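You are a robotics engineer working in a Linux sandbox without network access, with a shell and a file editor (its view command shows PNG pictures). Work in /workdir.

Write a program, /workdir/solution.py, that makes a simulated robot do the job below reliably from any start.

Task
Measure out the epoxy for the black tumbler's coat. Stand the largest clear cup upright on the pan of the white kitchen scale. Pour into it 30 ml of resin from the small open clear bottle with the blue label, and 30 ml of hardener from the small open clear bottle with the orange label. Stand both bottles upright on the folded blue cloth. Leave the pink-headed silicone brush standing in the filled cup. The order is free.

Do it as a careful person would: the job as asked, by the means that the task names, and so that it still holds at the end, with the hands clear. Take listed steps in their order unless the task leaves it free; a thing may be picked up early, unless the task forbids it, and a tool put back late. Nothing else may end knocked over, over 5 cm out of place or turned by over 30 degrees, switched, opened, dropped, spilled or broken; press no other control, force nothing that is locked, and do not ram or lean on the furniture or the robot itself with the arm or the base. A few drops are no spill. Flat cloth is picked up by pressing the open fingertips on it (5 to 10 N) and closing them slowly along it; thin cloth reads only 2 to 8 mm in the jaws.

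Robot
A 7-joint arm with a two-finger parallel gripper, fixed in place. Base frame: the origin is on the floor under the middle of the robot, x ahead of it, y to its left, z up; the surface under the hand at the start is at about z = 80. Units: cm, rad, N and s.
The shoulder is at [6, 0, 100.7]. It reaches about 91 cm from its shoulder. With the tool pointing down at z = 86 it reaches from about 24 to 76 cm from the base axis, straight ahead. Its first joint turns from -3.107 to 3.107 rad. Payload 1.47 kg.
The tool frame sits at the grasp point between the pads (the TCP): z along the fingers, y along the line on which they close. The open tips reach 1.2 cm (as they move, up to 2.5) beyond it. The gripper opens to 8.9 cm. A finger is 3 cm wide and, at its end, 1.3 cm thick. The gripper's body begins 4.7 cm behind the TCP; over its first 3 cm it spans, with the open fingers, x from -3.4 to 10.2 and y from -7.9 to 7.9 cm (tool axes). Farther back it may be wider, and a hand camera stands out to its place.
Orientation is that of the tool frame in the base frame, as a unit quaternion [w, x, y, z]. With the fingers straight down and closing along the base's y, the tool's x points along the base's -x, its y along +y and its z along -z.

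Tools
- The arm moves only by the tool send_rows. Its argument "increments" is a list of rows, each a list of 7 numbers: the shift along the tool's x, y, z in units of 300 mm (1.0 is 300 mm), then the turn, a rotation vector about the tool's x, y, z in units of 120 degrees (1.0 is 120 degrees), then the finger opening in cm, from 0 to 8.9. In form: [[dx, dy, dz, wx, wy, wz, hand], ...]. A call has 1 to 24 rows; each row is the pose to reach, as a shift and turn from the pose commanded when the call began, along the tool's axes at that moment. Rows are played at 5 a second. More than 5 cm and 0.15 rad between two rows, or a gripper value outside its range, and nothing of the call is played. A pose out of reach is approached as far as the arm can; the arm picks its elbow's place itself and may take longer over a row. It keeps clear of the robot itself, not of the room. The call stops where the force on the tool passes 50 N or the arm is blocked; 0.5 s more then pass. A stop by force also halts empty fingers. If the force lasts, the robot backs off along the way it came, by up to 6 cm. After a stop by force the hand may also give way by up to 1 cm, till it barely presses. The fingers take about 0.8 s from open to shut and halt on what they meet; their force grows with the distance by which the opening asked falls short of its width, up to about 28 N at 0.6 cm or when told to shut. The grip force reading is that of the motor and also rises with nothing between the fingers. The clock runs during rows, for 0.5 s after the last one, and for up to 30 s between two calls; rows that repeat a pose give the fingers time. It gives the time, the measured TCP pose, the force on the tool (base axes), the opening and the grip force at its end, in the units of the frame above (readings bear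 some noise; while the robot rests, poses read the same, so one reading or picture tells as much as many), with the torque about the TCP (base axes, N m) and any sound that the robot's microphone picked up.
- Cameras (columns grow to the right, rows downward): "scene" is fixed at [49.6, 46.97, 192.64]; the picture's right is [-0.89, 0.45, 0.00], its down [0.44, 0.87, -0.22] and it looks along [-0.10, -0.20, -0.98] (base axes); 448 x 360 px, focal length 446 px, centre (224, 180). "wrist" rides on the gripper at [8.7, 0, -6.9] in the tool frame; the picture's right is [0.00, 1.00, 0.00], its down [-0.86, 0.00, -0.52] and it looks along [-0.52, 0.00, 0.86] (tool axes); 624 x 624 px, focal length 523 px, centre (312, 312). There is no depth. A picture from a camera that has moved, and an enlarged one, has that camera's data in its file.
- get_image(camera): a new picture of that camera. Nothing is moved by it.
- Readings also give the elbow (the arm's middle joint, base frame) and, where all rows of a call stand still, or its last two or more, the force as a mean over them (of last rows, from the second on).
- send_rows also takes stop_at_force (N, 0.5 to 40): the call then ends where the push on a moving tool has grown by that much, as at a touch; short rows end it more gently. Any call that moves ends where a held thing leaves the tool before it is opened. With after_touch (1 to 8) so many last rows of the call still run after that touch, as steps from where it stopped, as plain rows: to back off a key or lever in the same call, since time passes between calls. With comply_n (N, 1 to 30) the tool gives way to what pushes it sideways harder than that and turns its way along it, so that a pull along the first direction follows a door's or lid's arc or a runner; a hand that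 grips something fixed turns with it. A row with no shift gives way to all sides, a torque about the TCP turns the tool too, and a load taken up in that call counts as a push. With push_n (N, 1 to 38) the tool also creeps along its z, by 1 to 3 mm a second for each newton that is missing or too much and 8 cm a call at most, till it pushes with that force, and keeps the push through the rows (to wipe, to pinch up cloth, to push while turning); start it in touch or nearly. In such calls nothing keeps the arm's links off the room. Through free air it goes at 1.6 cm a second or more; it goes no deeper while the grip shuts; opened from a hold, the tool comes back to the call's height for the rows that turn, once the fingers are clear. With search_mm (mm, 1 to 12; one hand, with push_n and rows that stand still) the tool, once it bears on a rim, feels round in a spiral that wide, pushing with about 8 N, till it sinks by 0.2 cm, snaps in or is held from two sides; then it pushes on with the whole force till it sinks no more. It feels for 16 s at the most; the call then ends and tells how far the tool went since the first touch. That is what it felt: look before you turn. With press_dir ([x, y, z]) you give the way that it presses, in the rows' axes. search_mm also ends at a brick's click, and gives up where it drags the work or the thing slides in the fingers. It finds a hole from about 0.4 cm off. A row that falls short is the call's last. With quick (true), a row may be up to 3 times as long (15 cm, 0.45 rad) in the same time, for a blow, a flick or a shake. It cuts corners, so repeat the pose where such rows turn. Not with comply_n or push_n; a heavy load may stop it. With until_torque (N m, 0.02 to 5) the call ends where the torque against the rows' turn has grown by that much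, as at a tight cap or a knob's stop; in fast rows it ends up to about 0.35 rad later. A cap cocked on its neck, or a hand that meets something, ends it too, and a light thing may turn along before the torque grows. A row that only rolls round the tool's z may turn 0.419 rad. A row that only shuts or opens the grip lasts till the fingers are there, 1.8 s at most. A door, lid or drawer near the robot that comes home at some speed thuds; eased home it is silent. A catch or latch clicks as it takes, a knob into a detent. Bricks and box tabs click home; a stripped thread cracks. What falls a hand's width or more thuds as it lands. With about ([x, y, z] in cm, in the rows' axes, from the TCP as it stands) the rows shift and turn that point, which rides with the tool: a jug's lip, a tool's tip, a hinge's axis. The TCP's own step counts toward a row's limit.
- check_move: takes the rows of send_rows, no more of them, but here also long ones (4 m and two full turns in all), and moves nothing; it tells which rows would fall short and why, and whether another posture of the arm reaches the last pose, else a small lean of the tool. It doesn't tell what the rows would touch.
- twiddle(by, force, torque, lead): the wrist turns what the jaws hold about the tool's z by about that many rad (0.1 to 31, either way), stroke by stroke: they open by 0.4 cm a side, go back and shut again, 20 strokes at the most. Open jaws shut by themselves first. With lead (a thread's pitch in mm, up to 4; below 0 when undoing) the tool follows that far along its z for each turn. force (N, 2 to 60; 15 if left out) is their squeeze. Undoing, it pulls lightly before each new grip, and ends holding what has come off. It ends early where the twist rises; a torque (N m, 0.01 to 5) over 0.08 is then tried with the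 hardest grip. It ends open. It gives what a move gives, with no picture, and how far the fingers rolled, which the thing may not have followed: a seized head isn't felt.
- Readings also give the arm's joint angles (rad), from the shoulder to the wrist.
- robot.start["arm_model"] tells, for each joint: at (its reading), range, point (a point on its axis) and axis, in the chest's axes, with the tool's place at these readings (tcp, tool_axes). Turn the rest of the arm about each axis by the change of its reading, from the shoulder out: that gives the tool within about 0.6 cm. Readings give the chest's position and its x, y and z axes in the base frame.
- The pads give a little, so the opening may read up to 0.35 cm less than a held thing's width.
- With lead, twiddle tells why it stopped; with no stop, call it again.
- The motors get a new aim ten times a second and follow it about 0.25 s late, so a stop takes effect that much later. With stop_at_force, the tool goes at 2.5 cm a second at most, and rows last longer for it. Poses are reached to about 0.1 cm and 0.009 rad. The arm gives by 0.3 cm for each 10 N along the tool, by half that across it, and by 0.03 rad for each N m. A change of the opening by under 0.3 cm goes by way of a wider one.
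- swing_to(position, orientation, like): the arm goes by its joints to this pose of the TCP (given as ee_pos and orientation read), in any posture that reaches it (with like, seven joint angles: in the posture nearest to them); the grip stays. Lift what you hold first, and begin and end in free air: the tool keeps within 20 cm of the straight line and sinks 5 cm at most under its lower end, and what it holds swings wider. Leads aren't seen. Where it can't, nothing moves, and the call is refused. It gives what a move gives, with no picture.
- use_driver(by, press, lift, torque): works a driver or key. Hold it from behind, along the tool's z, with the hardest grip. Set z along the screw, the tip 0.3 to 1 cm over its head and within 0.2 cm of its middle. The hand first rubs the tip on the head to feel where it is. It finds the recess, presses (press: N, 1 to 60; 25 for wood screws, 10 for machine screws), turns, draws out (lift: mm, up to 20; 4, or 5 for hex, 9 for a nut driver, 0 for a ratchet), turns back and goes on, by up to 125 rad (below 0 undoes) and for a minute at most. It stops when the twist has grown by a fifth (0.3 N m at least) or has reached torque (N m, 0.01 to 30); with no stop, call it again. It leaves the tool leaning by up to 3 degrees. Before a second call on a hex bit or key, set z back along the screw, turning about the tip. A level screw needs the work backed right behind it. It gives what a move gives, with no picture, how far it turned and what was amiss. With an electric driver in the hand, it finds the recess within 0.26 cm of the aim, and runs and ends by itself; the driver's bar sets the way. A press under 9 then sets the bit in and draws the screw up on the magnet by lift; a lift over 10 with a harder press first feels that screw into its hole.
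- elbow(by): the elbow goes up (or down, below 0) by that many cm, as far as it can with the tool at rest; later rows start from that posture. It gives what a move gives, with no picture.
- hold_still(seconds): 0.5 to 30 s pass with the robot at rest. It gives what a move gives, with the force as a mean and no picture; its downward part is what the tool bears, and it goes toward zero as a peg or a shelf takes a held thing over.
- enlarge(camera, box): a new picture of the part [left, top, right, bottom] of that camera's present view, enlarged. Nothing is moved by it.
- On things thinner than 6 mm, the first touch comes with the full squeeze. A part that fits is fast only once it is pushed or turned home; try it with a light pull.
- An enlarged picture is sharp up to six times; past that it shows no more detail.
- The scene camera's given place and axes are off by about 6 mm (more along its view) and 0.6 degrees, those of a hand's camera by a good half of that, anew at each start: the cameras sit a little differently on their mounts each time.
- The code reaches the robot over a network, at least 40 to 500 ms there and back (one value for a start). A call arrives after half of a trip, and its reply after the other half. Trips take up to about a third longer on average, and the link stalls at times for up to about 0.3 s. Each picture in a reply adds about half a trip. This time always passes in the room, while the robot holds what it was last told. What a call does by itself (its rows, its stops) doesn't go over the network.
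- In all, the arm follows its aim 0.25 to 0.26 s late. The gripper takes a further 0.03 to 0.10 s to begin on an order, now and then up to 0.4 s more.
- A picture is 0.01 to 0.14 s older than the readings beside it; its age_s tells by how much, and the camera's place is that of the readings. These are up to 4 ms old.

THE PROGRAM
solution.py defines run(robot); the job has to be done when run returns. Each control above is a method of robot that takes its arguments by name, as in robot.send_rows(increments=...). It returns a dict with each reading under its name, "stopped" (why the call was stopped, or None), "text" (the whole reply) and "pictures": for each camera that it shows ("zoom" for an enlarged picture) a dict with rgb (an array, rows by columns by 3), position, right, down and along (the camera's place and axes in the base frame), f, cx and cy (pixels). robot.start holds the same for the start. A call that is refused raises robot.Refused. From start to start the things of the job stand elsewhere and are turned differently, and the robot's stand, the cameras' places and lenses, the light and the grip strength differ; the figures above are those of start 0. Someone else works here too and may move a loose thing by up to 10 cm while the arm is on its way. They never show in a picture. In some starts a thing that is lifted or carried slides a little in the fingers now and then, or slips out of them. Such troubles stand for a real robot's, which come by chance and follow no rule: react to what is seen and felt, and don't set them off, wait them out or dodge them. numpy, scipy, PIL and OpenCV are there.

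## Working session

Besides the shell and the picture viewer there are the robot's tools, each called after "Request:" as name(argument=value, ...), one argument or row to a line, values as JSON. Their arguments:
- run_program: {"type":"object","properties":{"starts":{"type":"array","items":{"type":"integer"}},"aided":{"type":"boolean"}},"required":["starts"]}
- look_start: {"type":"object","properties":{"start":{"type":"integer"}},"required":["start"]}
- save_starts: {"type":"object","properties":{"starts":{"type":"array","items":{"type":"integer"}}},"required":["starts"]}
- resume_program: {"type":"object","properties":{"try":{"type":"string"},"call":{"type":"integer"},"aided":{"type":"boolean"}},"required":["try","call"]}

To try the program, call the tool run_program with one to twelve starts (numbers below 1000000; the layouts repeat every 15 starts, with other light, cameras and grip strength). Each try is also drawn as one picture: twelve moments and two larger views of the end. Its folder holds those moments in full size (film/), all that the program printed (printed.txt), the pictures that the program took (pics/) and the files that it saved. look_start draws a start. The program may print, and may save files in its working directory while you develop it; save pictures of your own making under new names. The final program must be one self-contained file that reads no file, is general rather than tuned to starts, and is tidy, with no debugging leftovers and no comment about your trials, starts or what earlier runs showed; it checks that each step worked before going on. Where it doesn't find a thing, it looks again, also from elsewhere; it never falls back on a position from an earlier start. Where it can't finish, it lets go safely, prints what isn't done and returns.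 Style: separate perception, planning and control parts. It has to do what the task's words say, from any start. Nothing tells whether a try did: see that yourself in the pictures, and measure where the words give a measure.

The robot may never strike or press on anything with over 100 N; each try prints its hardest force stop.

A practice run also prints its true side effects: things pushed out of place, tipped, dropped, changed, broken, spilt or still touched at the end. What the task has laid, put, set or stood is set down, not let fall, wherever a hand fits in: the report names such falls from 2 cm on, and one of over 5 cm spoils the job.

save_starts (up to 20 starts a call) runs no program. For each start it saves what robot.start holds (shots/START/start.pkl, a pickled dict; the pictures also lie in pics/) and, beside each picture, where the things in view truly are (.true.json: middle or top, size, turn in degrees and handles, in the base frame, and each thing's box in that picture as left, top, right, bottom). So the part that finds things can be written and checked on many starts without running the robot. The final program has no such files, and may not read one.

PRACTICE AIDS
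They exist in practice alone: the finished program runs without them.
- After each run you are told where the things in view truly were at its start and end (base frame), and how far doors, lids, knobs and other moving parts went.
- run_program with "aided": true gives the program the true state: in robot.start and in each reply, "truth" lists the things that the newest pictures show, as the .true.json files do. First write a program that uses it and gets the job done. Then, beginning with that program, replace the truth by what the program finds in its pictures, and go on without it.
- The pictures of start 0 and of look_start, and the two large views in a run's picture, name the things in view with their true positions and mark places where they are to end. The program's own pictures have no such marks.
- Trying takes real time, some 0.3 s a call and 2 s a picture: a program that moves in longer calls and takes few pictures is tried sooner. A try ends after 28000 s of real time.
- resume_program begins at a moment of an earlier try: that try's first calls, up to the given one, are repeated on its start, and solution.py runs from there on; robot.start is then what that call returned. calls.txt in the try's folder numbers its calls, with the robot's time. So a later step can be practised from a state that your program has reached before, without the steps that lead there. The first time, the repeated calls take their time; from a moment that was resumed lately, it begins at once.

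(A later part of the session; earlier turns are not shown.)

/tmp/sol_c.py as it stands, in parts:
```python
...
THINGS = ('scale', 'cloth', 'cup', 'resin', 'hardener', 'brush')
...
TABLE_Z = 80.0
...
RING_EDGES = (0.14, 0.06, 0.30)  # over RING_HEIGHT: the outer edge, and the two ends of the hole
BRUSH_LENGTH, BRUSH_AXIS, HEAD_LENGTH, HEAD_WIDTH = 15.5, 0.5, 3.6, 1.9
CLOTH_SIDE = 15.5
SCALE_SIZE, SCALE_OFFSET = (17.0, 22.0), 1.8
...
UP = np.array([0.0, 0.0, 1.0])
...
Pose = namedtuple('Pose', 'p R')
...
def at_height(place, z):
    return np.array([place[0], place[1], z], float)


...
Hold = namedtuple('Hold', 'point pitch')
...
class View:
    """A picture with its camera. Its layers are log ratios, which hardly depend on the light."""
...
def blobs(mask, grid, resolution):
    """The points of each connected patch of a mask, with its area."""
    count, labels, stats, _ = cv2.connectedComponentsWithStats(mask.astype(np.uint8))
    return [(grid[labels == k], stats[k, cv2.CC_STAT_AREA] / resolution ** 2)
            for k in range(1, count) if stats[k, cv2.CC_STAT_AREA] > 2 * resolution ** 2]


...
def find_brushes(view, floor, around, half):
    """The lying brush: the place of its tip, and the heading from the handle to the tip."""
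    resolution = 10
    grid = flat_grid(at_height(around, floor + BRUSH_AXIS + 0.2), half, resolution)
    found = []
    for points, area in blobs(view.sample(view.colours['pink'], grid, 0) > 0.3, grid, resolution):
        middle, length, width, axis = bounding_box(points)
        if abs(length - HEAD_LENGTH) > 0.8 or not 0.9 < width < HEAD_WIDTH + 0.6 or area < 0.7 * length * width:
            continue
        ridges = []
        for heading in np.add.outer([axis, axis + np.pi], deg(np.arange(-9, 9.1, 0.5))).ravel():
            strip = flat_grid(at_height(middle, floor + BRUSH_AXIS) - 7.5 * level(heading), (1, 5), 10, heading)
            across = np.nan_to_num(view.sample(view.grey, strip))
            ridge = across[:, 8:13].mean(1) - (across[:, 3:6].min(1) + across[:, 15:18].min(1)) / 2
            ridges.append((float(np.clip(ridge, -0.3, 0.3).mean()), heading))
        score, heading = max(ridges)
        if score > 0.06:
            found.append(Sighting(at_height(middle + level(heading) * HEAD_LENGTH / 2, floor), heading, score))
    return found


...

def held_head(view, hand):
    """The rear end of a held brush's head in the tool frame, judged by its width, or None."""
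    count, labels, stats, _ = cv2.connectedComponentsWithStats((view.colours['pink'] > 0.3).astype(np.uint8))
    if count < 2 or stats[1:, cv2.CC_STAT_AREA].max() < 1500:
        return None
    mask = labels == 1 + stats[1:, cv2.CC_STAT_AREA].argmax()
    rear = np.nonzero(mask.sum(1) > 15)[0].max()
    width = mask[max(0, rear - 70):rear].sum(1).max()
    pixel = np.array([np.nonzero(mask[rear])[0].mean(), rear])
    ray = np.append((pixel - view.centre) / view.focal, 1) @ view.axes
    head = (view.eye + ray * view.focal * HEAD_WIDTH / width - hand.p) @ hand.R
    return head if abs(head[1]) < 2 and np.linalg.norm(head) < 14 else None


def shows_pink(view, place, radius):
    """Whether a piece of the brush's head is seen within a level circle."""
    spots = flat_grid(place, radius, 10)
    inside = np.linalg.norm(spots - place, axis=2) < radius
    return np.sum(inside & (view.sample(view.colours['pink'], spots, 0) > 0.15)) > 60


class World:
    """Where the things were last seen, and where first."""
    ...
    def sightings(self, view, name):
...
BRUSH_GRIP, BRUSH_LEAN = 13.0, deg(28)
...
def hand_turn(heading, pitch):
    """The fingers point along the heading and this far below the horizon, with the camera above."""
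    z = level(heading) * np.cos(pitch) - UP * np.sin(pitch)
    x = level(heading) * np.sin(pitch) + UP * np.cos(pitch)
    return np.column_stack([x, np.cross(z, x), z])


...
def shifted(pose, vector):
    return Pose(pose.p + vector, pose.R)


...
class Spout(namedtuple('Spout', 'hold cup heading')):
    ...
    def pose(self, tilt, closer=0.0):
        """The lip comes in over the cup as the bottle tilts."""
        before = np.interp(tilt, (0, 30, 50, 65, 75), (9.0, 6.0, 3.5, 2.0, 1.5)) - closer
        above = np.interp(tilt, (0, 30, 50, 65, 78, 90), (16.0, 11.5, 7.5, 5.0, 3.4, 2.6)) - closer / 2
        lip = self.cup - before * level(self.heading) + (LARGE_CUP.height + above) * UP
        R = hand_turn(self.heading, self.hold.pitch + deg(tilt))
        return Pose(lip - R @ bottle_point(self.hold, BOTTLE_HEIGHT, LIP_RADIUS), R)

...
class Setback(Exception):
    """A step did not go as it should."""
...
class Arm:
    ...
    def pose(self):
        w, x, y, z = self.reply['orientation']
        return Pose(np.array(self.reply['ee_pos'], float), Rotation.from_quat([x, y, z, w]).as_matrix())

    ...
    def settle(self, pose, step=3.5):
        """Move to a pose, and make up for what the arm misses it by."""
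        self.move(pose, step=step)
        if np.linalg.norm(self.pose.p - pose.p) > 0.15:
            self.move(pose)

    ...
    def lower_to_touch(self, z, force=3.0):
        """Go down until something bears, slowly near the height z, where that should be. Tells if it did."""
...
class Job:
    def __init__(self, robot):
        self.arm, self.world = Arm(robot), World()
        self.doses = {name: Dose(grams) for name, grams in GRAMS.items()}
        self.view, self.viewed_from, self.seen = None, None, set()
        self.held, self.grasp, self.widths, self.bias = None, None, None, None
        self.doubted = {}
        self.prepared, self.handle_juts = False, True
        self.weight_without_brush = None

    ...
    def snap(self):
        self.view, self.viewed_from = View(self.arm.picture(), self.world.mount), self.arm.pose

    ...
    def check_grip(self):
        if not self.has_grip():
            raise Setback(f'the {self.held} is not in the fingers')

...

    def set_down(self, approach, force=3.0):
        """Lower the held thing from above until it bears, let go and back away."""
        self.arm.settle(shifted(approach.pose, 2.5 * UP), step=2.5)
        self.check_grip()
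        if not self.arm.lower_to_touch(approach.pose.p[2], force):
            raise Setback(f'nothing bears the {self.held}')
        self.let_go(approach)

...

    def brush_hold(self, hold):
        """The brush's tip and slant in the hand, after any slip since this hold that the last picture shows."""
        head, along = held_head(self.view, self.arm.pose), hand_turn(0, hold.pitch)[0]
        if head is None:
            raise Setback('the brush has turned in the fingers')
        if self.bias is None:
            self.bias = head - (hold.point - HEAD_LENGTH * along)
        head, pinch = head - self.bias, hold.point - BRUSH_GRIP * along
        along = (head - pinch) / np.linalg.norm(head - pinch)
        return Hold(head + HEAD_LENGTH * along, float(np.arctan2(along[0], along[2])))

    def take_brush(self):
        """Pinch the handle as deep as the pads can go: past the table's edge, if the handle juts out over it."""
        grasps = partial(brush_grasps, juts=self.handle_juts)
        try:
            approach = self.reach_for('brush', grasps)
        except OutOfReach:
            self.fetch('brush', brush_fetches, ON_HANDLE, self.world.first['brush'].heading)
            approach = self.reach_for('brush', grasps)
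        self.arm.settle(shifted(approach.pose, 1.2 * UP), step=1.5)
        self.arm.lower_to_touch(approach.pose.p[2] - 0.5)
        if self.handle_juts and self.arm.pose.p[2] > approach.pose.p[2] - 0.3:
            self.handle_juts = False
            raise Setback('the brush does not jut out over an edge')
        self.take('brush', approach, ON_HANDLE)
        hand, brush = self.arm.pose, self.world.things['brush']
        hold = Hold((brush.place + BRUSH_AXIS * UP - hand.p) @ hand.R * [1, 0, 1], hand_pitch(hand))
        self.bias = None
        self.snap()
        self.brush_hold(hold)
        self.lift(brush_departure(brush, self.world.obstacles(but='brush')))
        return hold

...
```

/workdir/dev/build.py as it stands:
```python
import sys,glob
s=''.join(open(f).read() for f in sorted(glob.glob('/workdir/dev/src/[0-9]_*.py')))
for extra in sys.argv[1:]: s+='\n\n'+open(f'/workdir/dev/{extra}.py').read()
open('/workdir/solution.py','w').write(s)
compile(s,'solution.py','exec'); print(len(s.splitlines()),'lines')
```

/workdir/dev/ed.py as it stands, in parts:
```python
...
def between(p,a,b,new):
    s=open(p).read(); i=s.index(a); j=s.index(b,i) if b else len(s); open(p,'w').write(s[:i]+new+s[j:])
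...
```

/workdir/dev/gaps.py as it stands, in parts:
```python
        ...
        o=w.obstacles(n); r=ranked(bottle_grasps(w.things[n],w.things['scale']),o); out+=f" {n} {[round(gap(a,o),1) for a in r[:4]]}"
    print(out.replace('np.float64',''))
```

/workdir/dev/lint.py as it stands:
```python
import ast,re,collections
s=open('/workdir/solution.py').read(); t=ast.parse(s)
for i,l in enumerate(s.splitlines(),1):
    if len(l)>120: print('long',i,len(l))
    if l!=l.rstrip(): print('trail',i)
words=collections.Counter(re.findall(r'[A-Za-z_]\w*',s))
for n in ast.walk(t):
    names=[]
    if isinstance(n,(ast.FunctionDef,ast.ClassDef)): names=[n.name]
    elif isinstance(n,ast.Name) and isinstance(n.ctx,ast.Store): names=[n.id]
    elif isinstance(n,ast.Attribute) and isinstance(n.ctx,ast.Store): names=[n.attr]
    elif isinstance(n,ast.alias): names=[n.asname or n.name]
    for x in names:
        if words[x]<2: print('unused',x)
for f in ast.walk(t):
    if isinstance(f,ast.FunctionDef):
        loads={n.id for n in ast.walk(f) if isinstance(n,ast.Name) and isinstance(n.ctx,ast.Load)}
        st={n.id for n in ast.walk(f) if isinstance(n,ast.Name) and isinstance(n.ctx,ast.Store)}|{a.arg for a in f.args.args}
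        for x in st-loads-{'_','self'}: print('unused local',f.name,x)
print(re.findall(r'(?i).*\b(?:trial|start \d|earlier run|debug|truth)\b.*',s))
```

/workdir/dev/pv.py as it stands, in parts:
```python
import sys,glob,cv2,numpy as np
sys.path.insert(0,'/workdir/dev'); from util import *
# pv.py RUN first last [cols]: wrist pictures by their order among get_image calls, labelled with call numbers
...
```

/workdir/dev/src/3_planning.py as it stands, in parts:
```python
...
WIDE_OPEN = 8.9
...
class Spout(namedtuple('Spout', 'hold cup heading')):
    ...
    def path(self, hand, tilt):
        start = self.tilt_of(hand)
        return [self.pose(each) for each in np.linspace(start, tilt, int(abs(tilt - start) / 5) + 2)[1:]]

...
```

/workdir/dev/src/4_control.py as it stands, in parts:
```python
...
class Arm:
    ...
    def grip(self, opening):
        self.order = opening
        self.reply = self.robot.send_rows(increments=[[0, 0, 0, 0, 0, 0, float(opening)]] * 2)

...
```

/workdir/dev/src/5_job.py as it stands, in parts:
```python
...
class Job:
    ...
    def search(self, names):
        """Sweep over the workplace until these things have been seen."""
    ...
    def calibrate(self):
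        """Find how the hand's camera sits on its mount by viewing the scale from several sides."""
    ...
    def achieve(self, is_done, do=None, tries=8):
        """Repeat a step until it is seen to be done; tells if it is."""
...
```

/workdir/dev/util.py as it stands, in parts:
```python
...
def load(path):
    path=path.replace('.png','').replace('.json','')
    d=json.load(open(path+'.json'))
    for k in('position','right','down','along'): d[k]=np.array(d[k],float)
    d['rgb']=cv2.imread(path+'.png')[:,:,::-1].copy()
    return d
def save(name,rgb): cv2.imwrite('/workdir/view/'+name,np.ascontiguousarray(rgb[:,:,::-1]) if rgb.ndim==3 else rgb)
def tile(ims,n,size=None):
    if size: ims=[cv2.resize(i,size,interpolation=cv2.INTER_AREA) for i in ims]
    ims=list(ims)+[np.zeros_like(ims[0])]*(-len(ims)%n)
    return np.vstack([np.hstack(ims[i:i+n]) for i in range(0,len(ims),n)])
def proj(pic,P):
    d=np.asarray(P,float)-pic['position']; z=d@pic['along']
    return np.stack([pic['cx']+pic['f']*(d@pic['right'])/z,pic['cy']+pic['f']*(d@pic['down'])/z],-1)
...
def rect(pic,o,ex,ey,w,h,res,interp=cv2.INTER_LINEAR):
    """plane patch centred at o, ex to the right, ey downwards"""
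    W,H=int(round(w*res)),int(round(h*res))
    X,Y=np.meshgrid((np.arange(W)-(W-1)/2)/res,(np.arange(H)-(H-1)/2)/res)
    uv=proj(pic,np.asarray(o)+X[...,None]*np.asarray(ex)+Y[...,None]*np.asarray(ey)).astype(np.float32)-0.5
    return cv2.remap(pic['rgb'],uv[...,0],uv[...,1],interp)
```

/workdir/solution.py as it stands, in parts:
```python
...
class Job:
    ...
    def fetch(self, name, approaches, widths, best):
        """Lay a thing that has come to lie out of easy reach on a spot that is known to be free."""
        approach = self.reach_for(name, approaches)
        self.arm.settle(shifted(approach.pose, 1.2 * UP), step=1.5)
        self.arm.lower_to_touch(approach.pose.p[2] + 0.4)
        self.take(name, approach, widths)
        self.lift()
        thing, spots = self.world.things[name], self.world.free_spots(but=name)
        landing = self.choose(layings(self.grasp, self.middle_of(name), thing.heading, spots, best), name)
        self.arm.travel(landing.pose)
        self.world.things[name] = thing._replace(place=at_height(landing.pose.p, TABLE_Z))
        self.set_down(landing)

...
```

```bash
cd /workdir; f(){ grep -v " check " runs/$1/log.txt | sed -e 's/np.float64//g' -e 's/array//g' -e 's/ F=\[[^]]*\]//' -e 's/ q=\[[^]]*\]*//' | cut -c1-150; }; f 053_start4 | awk '/^> fetch brush/{n++} n>=2' | grep -v -E "image|elbow" | sed -n 14,92p; echo =====; f 053_start11 | awk '/^> take brush/{n++} n>=1' | grep -E "take|TRUE sil|left the|choose \(" | head -50
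```

```text
  #215 send_ n=2 t=352.4 p=[72.38, 24.91, 85.9] o=3.36   ELB 118.85
  #216 send_ n=1 t=353.3 p=[72.33, 24.78, 86.28] o=3.36   ELB 119.26
> drift brush
    saw  (of ('brush',)) 0.0s
> doubt brush
< drift [0.03 0.03 0.  ]
  #218 send_ n=2 t=355.0 p=[73.64, 25.02, 83.97] o=3.36   ELB 117.06
  #219 send_ n=11 t=357.9 p=[73.49, 24.92, 82.83] o=3.36 stopped in row 11: the force on the tool changed by as much as was asked; the commanded pose 
> take brush
  #220 send_ n=2 t=359.4 p=[73.48, 24.92, 82.86] o=1.1   ELB 116.99
> lift
    TRUE silicone brush [72.8 24.8 80.6] -> [72.8 24.9 82.6] 98.0 90
  #221 send_ n=2 t=360.6 p=[73.47, 24.99, 84.85] o=1.1   ELB 117.88
    TRUE silicone brush [72.8 24.9 82.6] -> [ 73.1  24.8 102.8] 98.0 90
  #223 send_ n=9 t=363.6 p=[73.78, 24.92, 105.06] o=1.1   ELB 119.24
> choose brush
< choose (([58.17, 25.39, 82.83]), -140, (5.08))
    TRUE silicone brush [ 73.1  24.8 102.8] -> [ 57.9  26.  102.5] -24.0 90
  #228 send_ n=18 t=369.1 p=[57.67, 25.43, 104.8] o=1.1   ELB 119.92
> set_down
    TRUE silicone brush [ 57.9  26.  102.5] -> [58.7 26.1 83.1] -24.0 90
  #229 send_ n=8 t=371.6 p=[58.39, 25.46, 85.38] o=1.1   ELB 120.18
  #230 send_ n=1 t=372.5 p=[58.24, 25.43, 85.35] o=1.1   ELB 119.89
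    TRUE silicone brush [58.5 26.  83.1] -> [58.6 26.  80.5] -24.0 90
  #231 send_ n=14 t=375.5 p=[58.29, 25.32, 82.84] o=1.1 stopped in row 11: the force on the tool changed by as much as was asked; the commanded pose n
  #232 send_ n=2 t=377.1 p=[58.29, 25.32, 82.84] o=3.4   ELB 119.17
  #233 send_ n=4 t=378.6 p=[58.98, 26.98, 88.36] o=3.4   ELB 119.25
  #234 send_ n=5 t=380.4 p=[58.93, 27.1, 104.33] o=3.4   SHORT row 5 (row 5: the arm is stretched; short by 1.0 cm and 0.0 rad) ELB 114.31
  #235 swing n=0 t=384.1 p=[60.35, 24.1, 106.05] o=3.4   ELB 129.78
  #236 send_ n=2 t=385.9 p=[60.36, 24.12, 106.04] o=8.88   ELB 130.31
    saw brush [61.7  32.96 80.  ] s=0.30 err=0.13  1.5s
  #238 swing n=0 t=389.6 p=[53.25, 23.21, 118.1] o=8.88   ELB 130.57
    saw scale [46.52 39.49 81.8 ] s=0.95 err=0.02 | cup [47.42 39.51 81.8 ] s=0.89 err=0.09 | brush [61.63 32.94 80.  ] s=0.30 err=0.18  2.3s
> choose brush
< choose (([56.72, 21.63, 82.79]), 43, 0.8)
  #241 send_ n=7 t=395.2 p=[58.11, 24.69, 105.05] o=3.43   ELB 128.71
> drift brush
    saw brush [61.64 32.92 80.  ] s=0.30 err=0.19 (of ('brush',)) 0.3s
< drift [ 0.01 -0.02  0.  ]
  #243 send_ n=5 t=397.8 p=[58.22, 24.9, 88.62] o=3.43   ELB 126.97
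  #244 send_ n=1 t=398.9 p=[58.09, 24.81, 88.83] o=3.43   ELB 127.05
> drift brush
    saw brush [61.69 32.9  80.  ] s=0.30 err=0.19 (of ('brush',)) 0.2s
< drift [ 0.06 -0.04  0.  ]
  #246 send_ n=2 t=400.7 p=[57.42, 23.48, 86.52] o=3.43   ELB 126.87
  #247 send_ n=1 t=401.6 p=[57.67, 23.59, 86.3] o=3.43   ELB 126.65
> drift brush
    saw brush [61.7  32.91 80.  ] s=0.30 err=0.17 (of ('brush',)) 0.2s
< drift [ 0.07 -0.03  0.  ]
  #249 send_ n=3 t=403.6 p=[56.88, 21.49, 84.11] o=3.43   ELB 126.98
  #250 send_ n=1 t=404.6 p=[56.81, 21.7, 84.0] o=3.43   ELB 126.84
  #251 send_ n=13 t=406.5 p=[56.72, 21.66, 82.8] o=3.43 stopped in row 6: the force on the tool changed by as much as was asked; the commanded pose no
> take brush
  #252 send_ n=2 t=408.0 p=[56.84, 21.66, 82.85] o=1.08   ELB 126.35
> brush_hold
< brush_hold Hold(point=([10.93,  0.  ,  6.03]), pitch=1.2555260811320745)
> lift
    TRUE silicone brush [58.6 25.9 80.6] -> [58.5 25.8 82.4] -23.0 90
  #254 send_ n=2 t=409.7 p=[56.69, 21.56, 84.74] o=1.08   ELB 126.94
    TRUE silicone brush [58.5 25.8 82.4] -> [62.3 34.7 80.9] 99.0 91
  #256 send_ n=10 t=412.7 p=[59.64, 28.02, 105.04] o=0.0   ELB 127.53
> make_safe
  #257 hold_ n=0 t=413.9 p=[59.66, 28.01, 105.14] o=0.0   ELB 127.53
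  #258 send_ n=2 t=415.5 p=[59.66, 28.01, 105.13] o=3.38   ELB 127.53
  #259 send_ n=4 t=417.1 p=[60.96, 31.21, 111.04] o=3.38   ELB 126.08
> brush_is_in_cup
  #260 swing n=0 t=419.2 p=[43.05, 35.37, 106.0] o=3.38   ELB 130.68
  #261 send_ n=2 t=420.9 p=[43.07, 35.37, 106.03] o=8.85   ELB 130.68
    saw scale [46.46 39.5  81.8 ] s=0.94 err=0.05 | cup [47.42 39.52 81.8 ] s=0.78 err=0.08 | brush [61.22 42.15 80.  ] s=0.30 err=10.87  1.8s
  #263 swing n=0 t=425.2 p=[36.99, 30.09, 106.01] o=8.85   ELB 125.22
    saw scale [46.55 39.47 81.8 ] s=0.93 err=0.05 | cup [47.42 39.49 81.8 ] s=0.92 err=0.11  1.8s
> weigh
< weigh 14
< brush_is_in_cup False
> move_brush
    saw scale [46.54 39.47 81.8 ] s=0.93 err=0.05 | cup [47.44 39.5  81.8 ] s=0.92 err=0.11  1.7s
> weigh
< weigh 14
  #267 swing n=0 t=433.7 p=[57.42, 31.29, 106.01] o=8.85   ELB 129.91
=====
> take brush
    TRUE silicone brush [64.1  6.2 80.6] -> [64.1  6.2 82.4] -45.0 90
    TRUE silicone brush [64.1  6.2 82.4] -> [ 64.    6.2 102.5] -45.0 89
< choose (([77.68, 10.01, 82.8 ]), -29, 4.0)
    TRUE silicone brush [ 64.    6.3 102.6] -> [67.4 15.2 80.6] -127.0 90
  #159 send_ n=17 t=219.9 p=[77.79, 9.94, 105.1] o=0.02 stopped in row 17: the held thing left the tool; the commanded pose is now the measured one  E
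< choose (([67.95, 14.89, 82.79]), -50, 0.0)
> take brush
    TRUE silicone brush [67.4 15.3 80.6] -> [67.5 15.3 82.6] -126.0 87
    TRUE silicone brush [67.5 15.3 82.6] -> [66.8 15.8 96.1] -115.0 12
< choose (([58.18, 19.02, 82.82]), -159, (2.62))
    TRUE silicone brush [66.8 15.8 96.1] -> [57.2 17.8 88.3] 139.0 35
    TRUE silicone brush [57.2 17.8 88.3] -> [69.4 36.  10.2] -4.0 118
  #194 send_ n=8 t=263.1 p=[58.14, 19.03, 100.42] o=0.01 stopped in row 4: the held thing left the tool; the commanded pose is now the measured one  E
    TRUE silicone brush [69.4 36.  10.2] -> [47.3 17.9  0.6] 77.0 90
```

View /workdir/runs/053_start4/film.png

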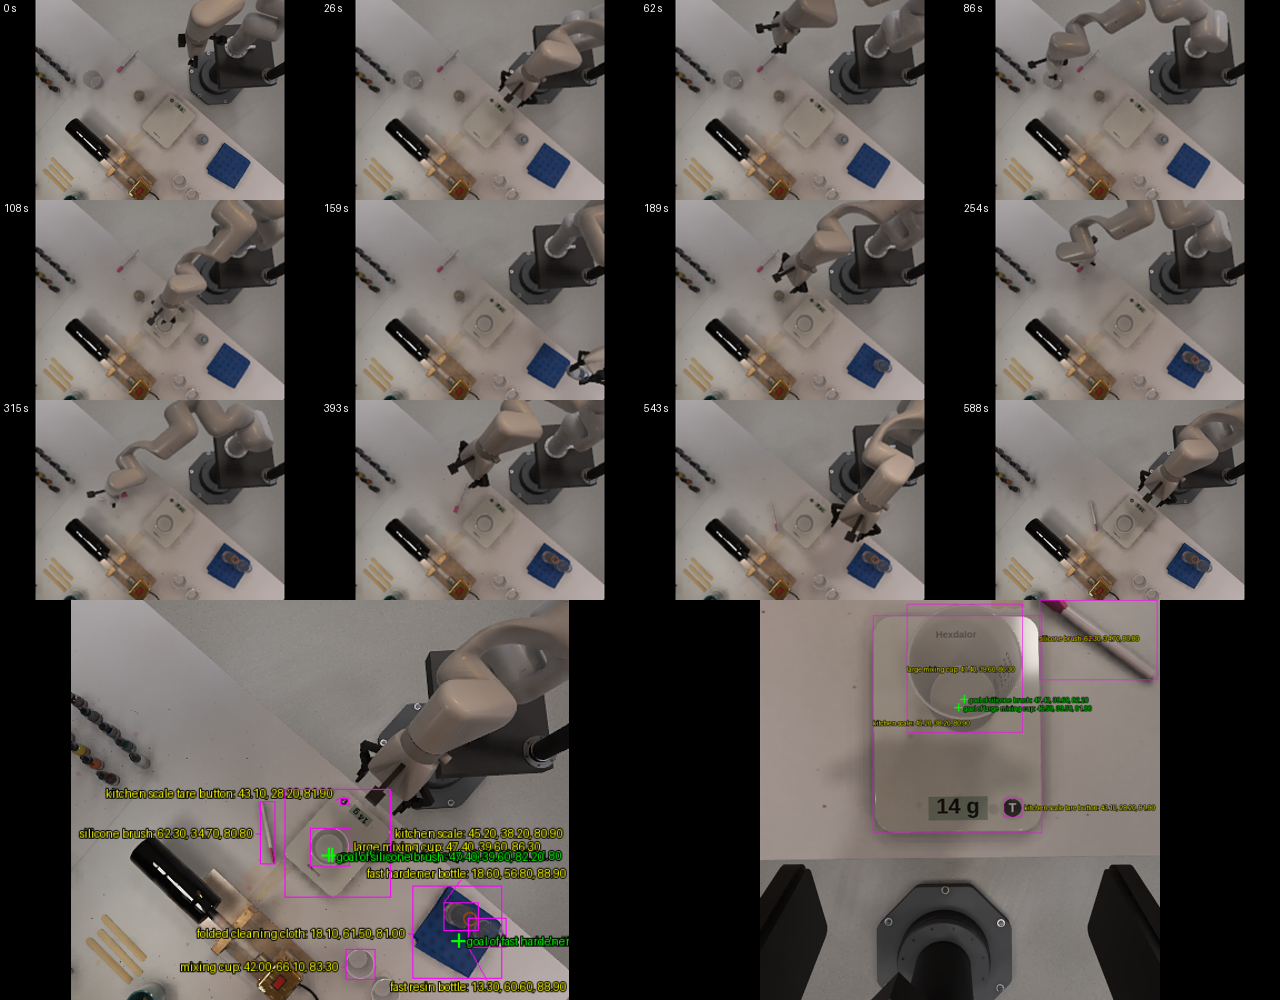

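```bash
cd /workdir; ls runs/053_start4/pics | grep wrist.png | tail -42 | tr '\n' ' '; mkdir -p dev/data/edge; for f in $(ls runs/053_start4/pics | grep wrist.png | tail -42); do cp runs/053_start4/pics/${f%.png}.* dev/data/edge/; done; python3 - <<'E'
import sys,glob; sys.path.insert(0,'/workdir/dev'); from util import *
ims=[]
for f in sorted(glob.glob('/workdir/dev/data/edge/*_wrist.png')):
    n=int(f.split('/')[-1][:3])
    if n<260: continue
    p=load(f); uv=proj(p,[62.3,34.7,80.8])
    if 0<uv[0]<624 and 0<uv[1]<624:
        im=rect(p,[62,36,80.9],[1,0,0],[0,-1,0],12,20,16); cv2.putText(im,str(n),(3,16),0,0.5,(255,0,0),1); ims.append(im)
print(len(ims)); save('edge.png',tile(ims[:14],7))
E
```

```text
242_wrist.png 248_wrist.png 252_wrist.png 255_wrist.png 276_wrist.png 278_wrist.png 282_wrist.png 285_wrist.png 288_wrist.png 293_wrist.png 303_wrist.png 306_wrist.png 307_wrist.png 309_wrist.png 312_wrist.png 315_wrist.png 318_wrist.png 320_wrist.png 323_wrist.png 325_wrist.png 327_wrist.png 329_wrist.png 331_wrist.png 335_wrist.png 338_wrist.png 340_wrist.png 343_wrist.png 344_wrist.png 347_wrist.png 349_wrist.png 352_wrist.png 355_wrist.png 357_wrist.png 360_wrist.png 362_wrist.png 364_wrist.png 366_wrist.png 368_wrist.png 371_wrist.png 375_wrist.png 377_wrist.png 380_wrist.png 32
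```

View /workdir/view/edge.png

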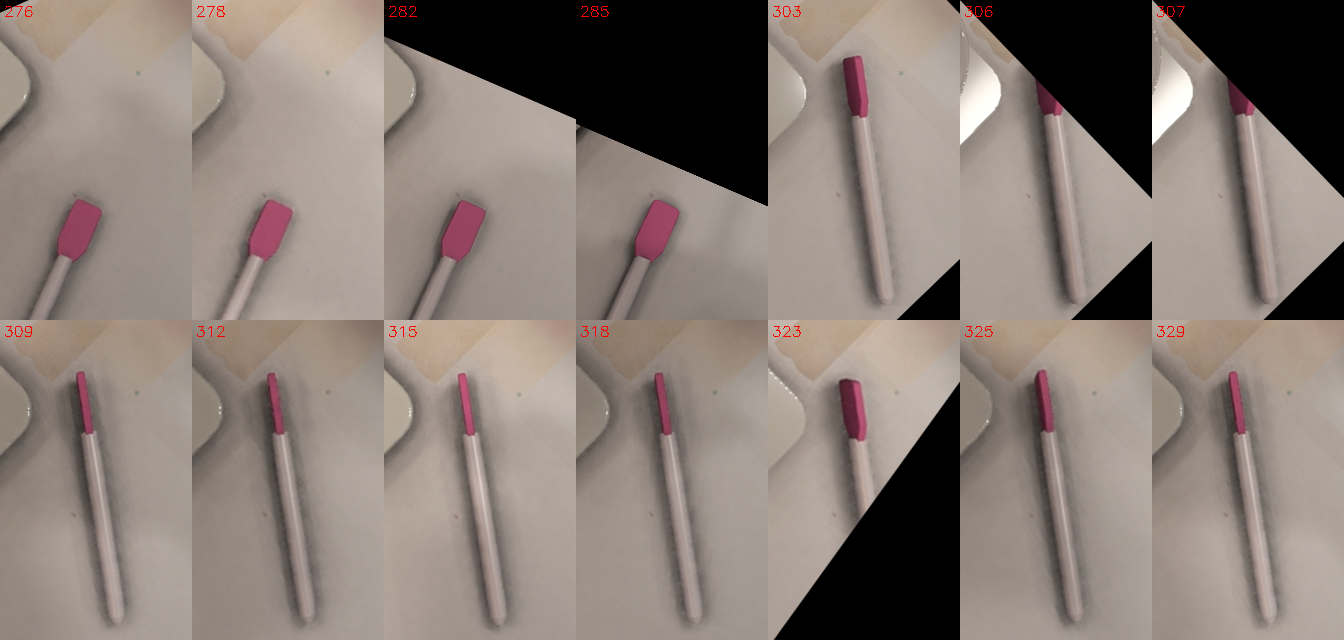

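```bash
cd /workdir; python3 - <<'E'
import sys; sys.path.insert(0,'dev'); from ed import *
sub(H,"BRUSH_LENGTH, BRUSH_AXIS, HEAD_LENGTH, HEAD_WIDTH = 15.5, 0.5, 3.6, 1.9\n","BRUSH_LENGTH, BRUSH_AXIS = 15.5, 0.5\nHEAD_LENGTH, HEAD_WIDTH, HEAD_THICKNESS = 3.6, 1.9, 0.5\n")
sub(P,"if stats[k, cv2.CC_STAT_AREA] > 2 * resolution ** 2]","if stats[k, cv2.CC_STAT_AREA] > 1.2 * resolution ** 2]")
sub(P,'''    """The lying brush: the place of its tip, and the heading from the handle to the tip."""''','''    """The lying brush, its head flat or on edge: the place of its tip, and the heading from the handle to the tip."""''')
sub(P,"if abs(length - HEAD_LENGTH) > 0.8 or not 0.9 < width < HEAD_WIDTH + 0.6 or area < 0.7 * length * width:","if abs(length - HEAD_LENGTH) > 0.8 or width > HEAD_WIDTH + 0.6 or area < 0.7 * length * width:")
between(R,"def held_head(","def shows_pink(",'''def held_head(view, hand):
    """The rear end of a held brush's head in the tool frame, judged by its width, flat or on edge; or None."""
    count, labels, stats, _ = cv2.connectedComponentsWithStats((view.colours['pink'] > 0.3).astype(np.uint8))
    if count < 2 or stats[1:, cv2.CC_STAT_AREA].max() < 900:
        return None
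    mask = labels == 1 + stats[1:, cv2.CC_STAT_AREA].argmax()
    rows = np.nonzero(mask.sum(1) > 10)[0]
    if len(rows) < 20:
        return None
    rear, widths = rows[-1], mask.sum(1)[rows[-70:]]
    on_edge = len(rows) > 3 * widths.max()
    depth = view.focal * (HEAD_THICKNESS / widths.mean() if on_edge else HEAD_WIDTH / widths.max())
    pixel = np.array([np.nonzero(mask[rear])[0].mean(), rear])
    ray = np.append((pixel - view.centre) / view.focal, 1) @ view.axes
    head = (view.eye + ray * depth - hand.p) @ hand.R
    return head if abs(head[1]) < 2 and np.linalg.norm(head) < 14 else None


''')
sub(J,'''    def set_down(self, approach, force=3.0):
        """Lower the held thing from above until it bears, let go and back away."""
        self.arm.settle(shifted(approach.pose, 2.5 * UP), step=2.5)
        self.check_grip()
        if not self.arm.lower_to_touch(approach.pose.p[2], force):''','''    def set_down(self, approach, height=2.5):
        """Lower the held thing, with care from this height on, until it bears; let go and back away."""
        self.arm.settle(shifted(approach.pose, height * UP), step=2.5)
        self.check_grip()
        if not self.arm.lower_to_touch(approach.pose.p[2]):''')
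sub(J,'''at_height(landing.pose.p, TABLE_Z))
        self.set_down(landing)''','''at_height(landing.pose.p, TABLE_Z))
        self.set_down(landing, height=10)''')
E
python3 dev/build.py >/dev/null; cp solution.py /tmp/sol_c.py; python3 dev/lint.py; python3 - <<'E'
import sys,glob; sys.path.insert(0,'/workdir/dev'); sys.path.insert(0,'/tmp'); from util import load
import sol_c as S, numpy as np
np.set_printoptions(precision=2,suppress=True)
w=S.World()
for f in sorted(glob.glob('/workdir/dev/data/edge/*_wrist.png')):
    v=S.View(load(f)); r=w.sightings(v,'brush')
    print(f[-13:-10],[(s.place[:2].round(1).tolist(),round(np.degrees(s.heading)%360),round(s.score,2)) for s in r],end='; ')
E
```

```text
[]
242 [([65.0, 23.9], 189, 0.3)]; 248 [([65.1, 24.0], 188, 0.3)]; 252 [([64.9, 23.9], 188, 0.3)]; 255 []; 276 [([61.6, 33.3], 67, 0.3)]; 278 [([61.5, 33.3], 67, 0.3)]; 282 [([61.5, 33.2], 67, 0.3)]; 285 [([61.7, 33.2], 66, 0.3)]; 288 [([61.7, 33.2], 66, 0.3)]; 293 []; 303 [([61.3, 42.3], 99, 0.3)]; 306 []; 307 []; 309 [([61.0, 42.6], 100, 0.3)]; 312 [([60.9, 42.5], 100, 0.3)]; 315 [([60.8, 42.5], 100, 0.3)]; 318 [([61.1, 42.5], 100, 0.3)]; 320 []; 323 [([61.2, 42.1], 98, 0.14)]; 325 [([61.0, 42.8], 100, 0.3)]; 327 []; 329 [([61.0, 42.6], 100, 0.3)]; 331 [([60.9, 42.6], 100, 0.3)]; 335 [([60.8, 42.5], 100, 0.3)]; 338 [([61.2, 42.6], 99, 0.3)]; 340 [([61.3, 42.3], 99, 0.3)]; 343 []; 344 []; 347 [([61.0, 42.7], 100, 0.3)]; 349 [([60.9, 42.6], 100, 0.3)]; 352 [([60.8, 42.5], 100, 0.3)]; 355 [([61.2, 42.5], 99, 0.3)]; 357 []; 360 [([61.2, 42.1], 98, 0.13)]; 362 [([61.0, 42.7], 100, 0.3)]; 364 []; 366 [([61.0, 42.7], 100, 0.3)]; 368 [([60.9, 42.6], 100, 0.3)]; 371 [([60.8, 42.5], 100, 0.3)]; 375 [([61.2, 42.6], 100, 0.3)]; 377 [([61.3, 42.3], 99, 0.3)]; 380 []; 
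```

```bash
cd /workdir; cp dev/final_b.py /tmp/sol_b.py; cat > dev/t6.py <<'E'
import sys,glob; sys.path.insert(0,'/workdir/dev'); sys.path.insert(0,'/tmp'); from util import load
import sol_c as S, sol_b as B, numpy as np
np.set_printoptions(precision=2,suppress=True)
c,s=np.cos(np.radians(31.2)),np.sin(np.radians(31.2))
M=np.array([[0,1,0],[-c,0,-s],[-s,0,c]])
n=0;ds=[];extra=0;tot=0
for d in sorted(glob.glob('/workdir/runs/046_start*'))[:12]:
    fs=sorted(glob.glob(d+'/pics/*_wrist.png'),key=lambda f:int(f.split('/')[-1].split('_')[0]))
    for f in fs[-16:]+fs[:6]:
        v=S.View(load(f)); R=v.axes.T@M; hand=S.Pose(v.eye-R@np.array([8.7,0,-6.9]),R)
        a,b=B.held_head(v,hand),S.held_head(v,hand)
        if a is not None and b is not None: ds.append(np.linalg.norm(a-b))
        elif (a is None)!=(b is None): print(f[-36:],a,b)
        x,y=B.World().sightings(v,'brush'),S.World().sightings(v,'brush'); tot+=1
        if len(x)!=len(y): print('lying',f[-36:],x,y)
print(len(ds),np.round(sorted(ds)[-8:],2),tot)
E
python3 dev/t6.py
```

```text
runs/046_start501/pics/321_wrist.png None [-4.35  0.17 12.85]
54 [0.14 0.14 0.15 0.15 0.16 0.17 0.17 0.18] 264
```

```bash
cd /workdir; grep -n -E "^ *(25[4-9]|26[0-3])\b" runs/053_start4/calls.txt | cut -c1-160; cat > dev/exp13.py <<'E'
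def _run(robot):
    job=Job(robot); a=job.arm; w=job.world
    a.grip(WIDE_OPEN)
    job.search(THINGS); job.calibrate()
    steps=list(job.steps())
    print(steps[1][0],job.achieve(*steps[1][1:]))
    print(steps[4][0],job.achieve(*steps[4][1:]))
E
python3 dev/build.py log exp13
```

```text
254:254 412.7 s send_rows
255:255 413.9 s hold_still
256:256 415.5 s send_rows
257:257 417.1 s send_rows
258:258 419.2 s swing_to
259:259 420.9 s send_rows
260:260 421.2 s get_image
261:261 425.2 s swing_to
262:262 426.6 s elbow
263:263 426.9 s get_image
1684 lines
```

Request:
resume_program(
  try="053_start4",
  call=260,
  aided=true,
)

```text
start 4: the program ran to its end; ended at 801 s after 237 calls; force stops 0; side effects: none; picture: runs/054_start4/film.png
truly, at the start (base frame, cm): large mixing cup middle [80.3, 16.7, 84.5], turned 25.0 degrees; kitchen scale pan top [46.5, 39.5, 81.8], turned -45.0 degrees; fast resin bottle middle [30.5, 47.9, 86.9], turned 94.0 degrees; folded cleaning cloth middle [18.1, 61.5, 81.0], turned 142.0 degrees; fast hardener bottle middle [58.6, 25.8, 86.9], turned -71.0 degrees; silicone brush middle [64.1, 6.2, 80.5], turned -45.0 degrees; big cup top [80.3, 16.7, 80.4], turned 25.0 degrees; kitchen scale tare button middle [43.1, 28.2, 81.9], slid to -0.0 (shut 0.0, open 0.2); kitchen scale middle [45.2, 38.2, 80.9], turned -45.0 degrees
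truly, at the end (base frame, cm): large mixing cup middle [47.7, 39.5, 86.3], turned 45.0 degrees; kitchen scale pan top [46.5, 39.5, 81.8], turned -45.0 degrees; fast resin bottle middle [13.3, 60.6, 88.9], turned 114.0 degrees; folded cleaning cloth middle [18.1, 61.5, 81.0], turned 142.0 degrees; fast hardener bottle middle [18.6, 56.8, 88.9], turned -9.0 degrees; silicone brush middle [59.6, 23.0, 80.8], turned 70.0 degrees; big cup top [47.7, 39.5, 82.2], turned 45.0 degrees; kitchen scale tare button middle [43.1, 28.2, 81.9], slid to -0.0 (shut 0.0, open 0.2); kitchen scale middle [45.2, 38.2, 80.9], turned -45.0 degrees; mixing cup middle [42.0, 66.1, 83.3], turned -48.0 degrees
truly, parts that move: kitchen scale tare button slides from 0 (shut) to 2 (open) mm: -0 at the start, -0 to -0 on the way, -0 at the end; turner switch turns from -12 (shut) to 12 (open) degrees: -12 at the start, -12 to -12 on the way, -12 at the end; drive socket turns from 0 (shut) to 360 (open) degrees: 0 at the start, 0 to 0 on the way, 0 at the end
stand the cup on the scale True
Setback: the brush does not jut out over an edge
Setback: the brush has turned in the fingers
Setback: stopped in row 6: the held thing left the tool; the commanded pose is now the measured one
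Setback: the brush has turned in the fingers
Setback: the brush has turned in the fingers
Setback: the brush has turned in the fingers
Setback: the brush has turned in the fingers
Setback: the brush has turned in the fingers
stand the brush in the cup False
```

View /workdir/runs/046_start501/pics/321_wrist.png

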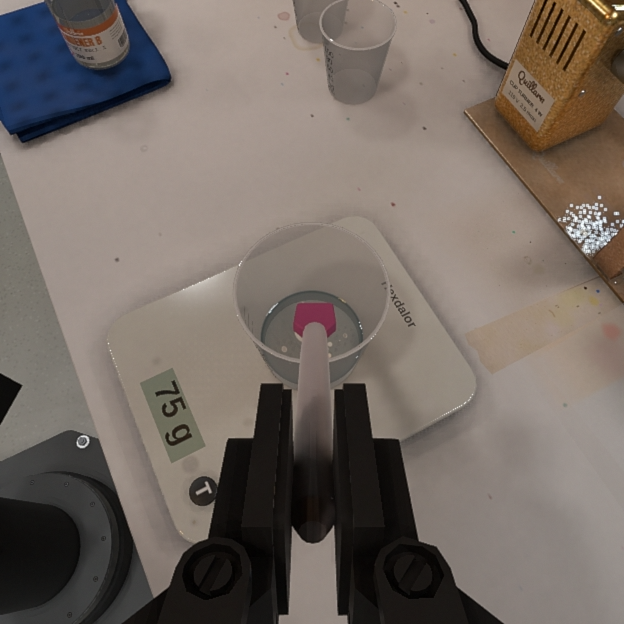

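```bash
cd /workdir; grep -v " check " runs/054_start4/log.txt | grep -E "take|brush_hold|TRUE sil|image|left the" | grep -B1 -A1 -E "brush_hold|TRUE|take" | sed -e 's/np.float64//g' -e 's/array//g' | cut -c1-120 | head -60; python3 - <<'E'
import sys,glob; sys.path.insert(0,'/workdir/dev'); sys.path.insert(0,'/tmp'); from util import *
import sol_c as S, shutil,os
np.set_printoptions(precision=2,suppress=True)
c,s=np.cos(np.radians(31.2)),np.sin(np.radians(31.2)); M=np.array([[0,1,0],[-c,0,-s],[-s,0,c]])
ims=[]; os.makedirs('/workdir/dev/data/edge2',exist_ok=True)
for f in sorted(glob.glob('/workdir/runs/054_start4/pics/*_wrist.png'),key=lambda f:int(f.split('/')[-1].split('_')[0])):
    p=load(f)
    if p['rgb'][500:560,270:285].mean()<45 and p['rgb'][420:440,270:285].mean()<60:
        v=S.View(p); R=v.axes.T@M; hand=S.Pose(v.eye-R@np.array([8.7,0,-6.9]),R)
        m=v.colours['pink']>0.3; print(f[-14:],m.sum(),m.sum(1).max(),(m.sum(1)>0).sum(),S.held_head(v,hand))
        ims.append(p['rgb'][:560,212:412]); [shutil.copy(g,'/workdir/dev/data/edge2/') for g in glob.glob(f[:-4]+'.*')]
save('edge.png',tile(ims[:8],8))
E
```

```text
  #63 image wrist
> take brush
  #67 image wrist
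> brush_hold
    TRUE silicone brush [62.3 31.2 80.8] -> [ 62.   31.5 102.7] 138.0 92
    TRUE silicone brush [ 62.3  31.2 103. ] -> [59.1 23.6 80.8] 66.0 92
  #73 send_ n=6 t=536.9 p=[60.67, 26.83, 87.59] o=0.0 F=[-0.2, -0.7, 0.0] q=[ 0.29  0.42  0.12  1.84  0.27  0.69 -0.98] 
--
  #94 image wrist
> take brush
  #98 image wrist
> brush_hold
    TRUE silicone brush [59.1 23.6 80.8] -> [ 59.2  23.5 102.9] -32.0 90
    TRUE silicone brush [ 59.3  23.8 103.2] -> [59.1 23.7 85.3] -29.0 90
    TRUE silicone brush [59.1 23.7 85.3] -> [59.1 23.6 81. ] -30.0 90
  #110 image wrist
--
  #124 image wrist
> take brush
  #129 image wrist
> brush_hold
    TRUE silicone brush [59.2 23.5 80.8] -> [ 59.   23.5 102.6] -21.0 90
    TRUE silicone brush [ 59.2  23.5 102.8] -> [59.1 23.5 84.8] -17.0 91
    TRUE silicone brush [59.1 23.5 84.8] -> [59.1 23.6 80.9] -15.0 91
  #141 image wrist
--
  #155 image wrist
> take brush
  #160 image wrist
> brush_hold
    TRUE silicone brush [59.2 23.5 80.8] -> [ 58.7  23.7 102.9] 5.0 92
    TRUE silicone brush [ 59.2  23.4 103. ] -> [59.4 23.3 84.8] 6.0 92
    TRUE silicone brush [59.4 23.3 84.8] -> [59.3 23.1 80.8] 70.0 92
  #172 image wrist
--
  #186 image wrist
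> take brush
  #191 image wrist
> brush_hold
    TRUE silicone brush [59.4 23.1 80.8] -> [ 59.5  23.1 102.9] 131.0 92
    TRUE silicone brush [ 59.4  23.1 103. ] -> [59.5 22.8 85. ] 134.0 92
    TRUE silicone brush [59.5 22.8 85. ] -> [59.5 22.9 80.8] 134.0 92
  #203 image wrist
--
  #218 image wrist
> take brush
  #222 image wrist
> brush_hold
    TRUE silicone brush [59.6 22.9 80.8] -> [ 59.8  22.8 103. ] -2.0 92
    TRUE silicone brush [ 59.6  23.  103. ] -> [59.5 22.9 84.7] -2.0 92
    TRUE silicone brush [59.5 22.9 84.7] -> [59.5 23.1 80.8] -2.0 92
  #234 image wrist
/373_wrist.png 1051 34 34 None
/405_wrist.png 1005 32 35 None
/438_wrist.png 1001 34 33 None
/470_wrist.png 1147 31 39 None
/503_wrist.png 770 31 27 None
/535_wrist.png 896 35 29 None
```

View /workdir/view/edge.png

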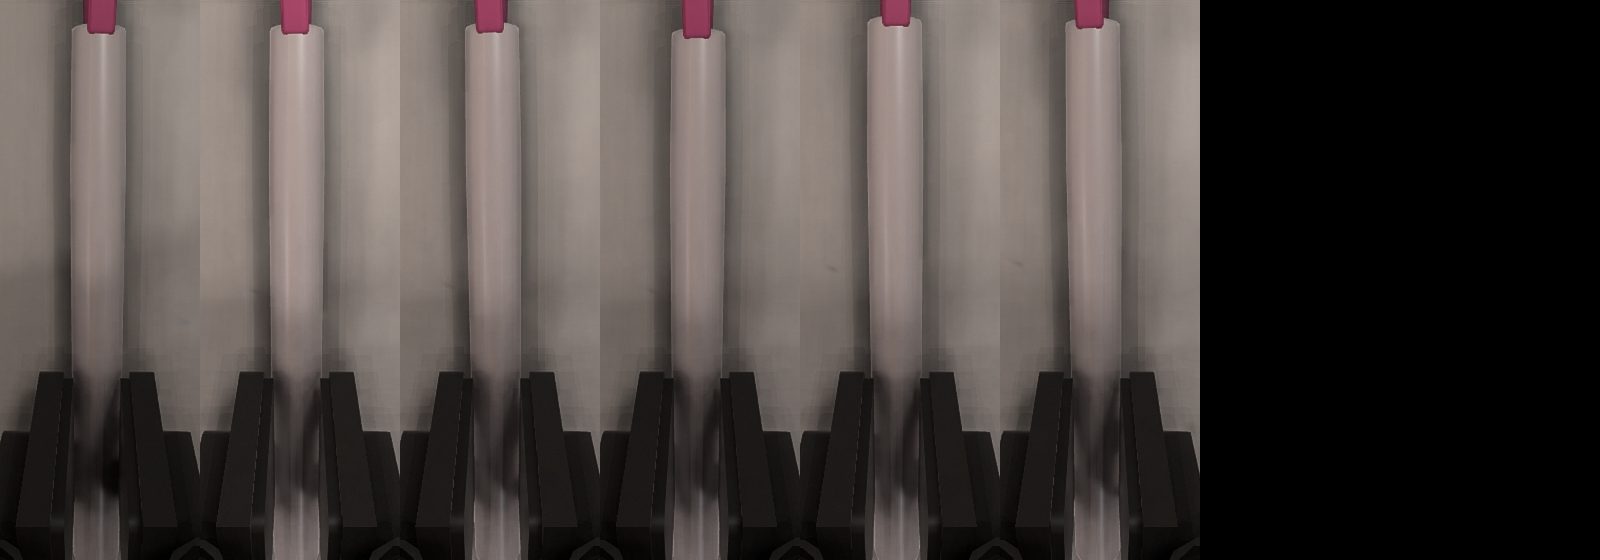

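```bash
cd /workdir; python3 - <<'E'
import sys; sys.path.insert(0,'dev'); from ed import *
sub(H,"3.6, 1.9, 0.5\n","3.6, 1.9, 0.65\n")
between(R,"def held_head(","def shows_pink(",'''def held_head(view, hand, breadth):
    """The rear end of a held brush's head in the tool frame, judged by the breadth that it shows, or None."""
    count, labels, stats, _ = cv2.connectedComponentsWithStats((view.colours['pink'] > 0.3).astype(np.uint8))
    if count < 2 or stats[1:, cv2.CC_STAT_AREA].max() < 600 * breadth:
        return None
    mask = labels == 1 + stats[1:, cv2.CC_STAT_AREA].argmax()
    rear = np.nonzero(mask.sum(1) > min(15, mask.sum(1).max() / 2))[0].max()
    width = mask[max(0, rear - 70):rear + 1].sum(1).max()
    pixel = np.array([np.nonzero(mask[rear])[0].mean(), rear])
    ray = np.append((pixel - view.centre) / view.focal, 1) @ view.axes
    head = (view.eye + ray * view.focal * breadth / width - hand.p) @ hand.R
    return head if abs(head[1]) < 2 and np.linalg.norm(head) < 14 else None


''')
sub(J,"        self.held, self.grasp, self.widths, self.bias = None, None, None, None\n","        self.held, self.grasp, self.widths = None, None, None\n        self.head_breadth, self.head_bias = None, None\n")
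between(J,"    def brush_hold(","    def take_brush(",'''    def gauge_head(self, hold):
        """Learn from the brush just taken whether its head lies flat or on edge, and by how much it is misjudged."""
        self.snap()
        for breadth in (HEAD_WIDTH, HEAD_THICKNESS):
            head = held_head(self.view, self.arm.pose, breadth)
            if head is not None:
                self.head_breadth = breadth
                self.head_bias = head - (hold.point - HEAD_LENGTH * hand_turn(0, hold.pitch)[0])
                return
        raise Setback('the head of the brush is not before the fingers')

    def brush_hold(self, hold):
        """The brush's tip and slant in the hand, after any slip since this hold that the last picture shows."""
        head = held_head(self.view, self.arm.pose, self.head_breadth)
        if head is None:
            raise Setback('the brush has turned in the fingers')
        head, pinch = head - self.head_bias, hold.point - BRUSH_GRIP * hand_turn(0, hold.pitch)[0]
        along = (head - pinch) / np.linalg.norm(head - pinch)
        return Hold(head + HEAD_LENGTH * along, float(np.arctan2(along[0], along[2])))

''')
sub(J,'''        self.bias = None
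        self.snap()
        self.brush_hold(hold)
''','''        self.gauge_head(hold)
''')
E
python3 dev/build.py >/dev/null; cp solution.py /tmp/sol_c.py; python3 dev/lint.py; sed -i 's/S.held_head(v,hand)/S.held_head(v,hand,1.9)/' dev/t6.py; python3 dev/t6.py; python3 dev/build.py log exp13; grep -h "^< brush_hold" runs/053_start{0,6,9,16}/log.txt | cut -c1-110
```

```text
[]
54 [0. 0. 0. 0. 0. 0. 0. 0.] 264
1688 lines
< brush_hold Hold(point=array([ 6.35,  0.  , 12.86]), pitch=0.6102453034978028)
< brush_hold Hold(point=array([ 6.21,  0.02, 13.16]), pitch=0.5890233018786629)
< brush_hold Hold(point=array([ 6.27,  0.1 , 13.19]), pitch=0.5912595085425312)
< brush_hold Hold(point=array([10.86,  0.  ,  6.06]), pitch=1.253335799230805)
< brush_hold Hold(point=array([10.82, -0.07,  6.26]), pitch=1.237747214048377)
< brush_hold Hold(point=array([10.86, -0.  ,  6.11]), pitch=1.2502625042211166)
< brush_hold Hold(point=array([10.96,  0.  ,  6.04]), pitch=1.2569157175302357)
< brush_hold Hold(point=array([10.93, -0.03,  6.21]), pitch=1.2435429503182296)
< brush_hold Hold(point=array([10.97, -0.04,  6.01]), pitch=1.2590796967943132)
< brush_hold Hold(point=array([10.9 ,  0.  ,  6.09]), pitch=1.250736844760465)
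< brush_hold Hold(point=array([10.81,  0.11,  6.09]), pitch=1.2482674387885628)
< brush_hold Hold(point=array([10.92,  0.07,  5.88]), pitch=1.266478949520417)
```

Request:
resume_program(
  try="053_start4",
  call=260,
  aided=true,
)

```text
start 4: the program ran to its end; ended at 562 s after 83 calls; force stops 0; side effects: none; picture: runs/055_start4/film.png
truly, at the start (base frame, cm): large mixing cup middle [80.3, 16.7, 84.5], turned 25.0 degrees; kitchen scale pan top [46.5, 39.5, 81.8], turned -45.0 degrees; fast resin bottle middle [30.5, 47.9, 86.9], turned 94.0 degrees; folded cleaning cloth middle [18.1, 61.5, 81.0], turned 142.0 degrees; fast hardener bottle middle [58.6, 25.8, 86.9], turned -71.0 degrees; silicone brush middle [64.1, 6.2, 80.5], turned -45.0 degrees; big cup top [80.3, 16.7, 80.4], turned 25.0 degrees; kitchen scale tare button middle [43.1, 28.2, 81.9], slid to -0.0 (shut 0.0, open 0.2); kitchen scale middle [45.2, 38.2, 80.9], turned -45.0 degrees
truly, at the end (base frame, cm): large mixing cup middle [47.7, 39.9, 86.3], turned 44.0 degrees; kitchen scale pan top [46.5, 39.5, 81.8], turned -45.0 degrees; fast resin bottle middle [13.3, 60.6, 88.9], turned 114.0 degrees; folded cleaning cloth middle [18.1, 61.5, 81.0], turned 142.0 degrees; fast hardener bottle middle [18.6, 56.8, 88.9], turned -9.0 degrees; silicone brush middle [48.4, 38.1, 89.0], turned -71.0 degrees; big cup top [47.7, 39.9, 82.2], turned 44.0 degrees; kitchen scale middle [45.2, 38.2, 80.9], turned -45.0 degrees; kitchen scale tare button middle [43.1, 28.2, 81.9], slid to -0.0 (shut 0.0, open 0.2); turner switch middle [59.8, 67.4, 94.1], turned to -12.0 degrees (shut -12.0, open 12.0); mixing cup middle [42.0, 66.1, 83.3], turned -48.0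 degrees; drive socket middle [63.4, 63.9, 89.6], turned to 0.0 degrees (shut 0.0, open 360.0); cup turner middle [68.3, 58.9, 86.9], turned -45.0 degrees; turner arm middle [74.6, 52.7, 89.6], turned 135.0 degrees; mixing cup middle [36.7, 72.8, 83.3], turned -63.0 degrees; black tumbler middle [82.4, 44.9, 89.5], turned 135.0 degrees
truly, parts that move: kitchen scale tare button slides from 0 (shut) to 2 (open) mm: -0 at the start, -0 to -0 on the way, -0 at the end; turner switch turns from -12 (shut) to 12 (open) degrees: -12 at the start, -12 to -12 on the way, -12 at the end; drive socket turns from 0 (shut) to 360 (open) degrees: 0 at the start, 0 to 0 on the way, 0 at the end
stand the cup on the scale True
Setback: the brush does not jut out over an edge
stand the brush in the cup True
```

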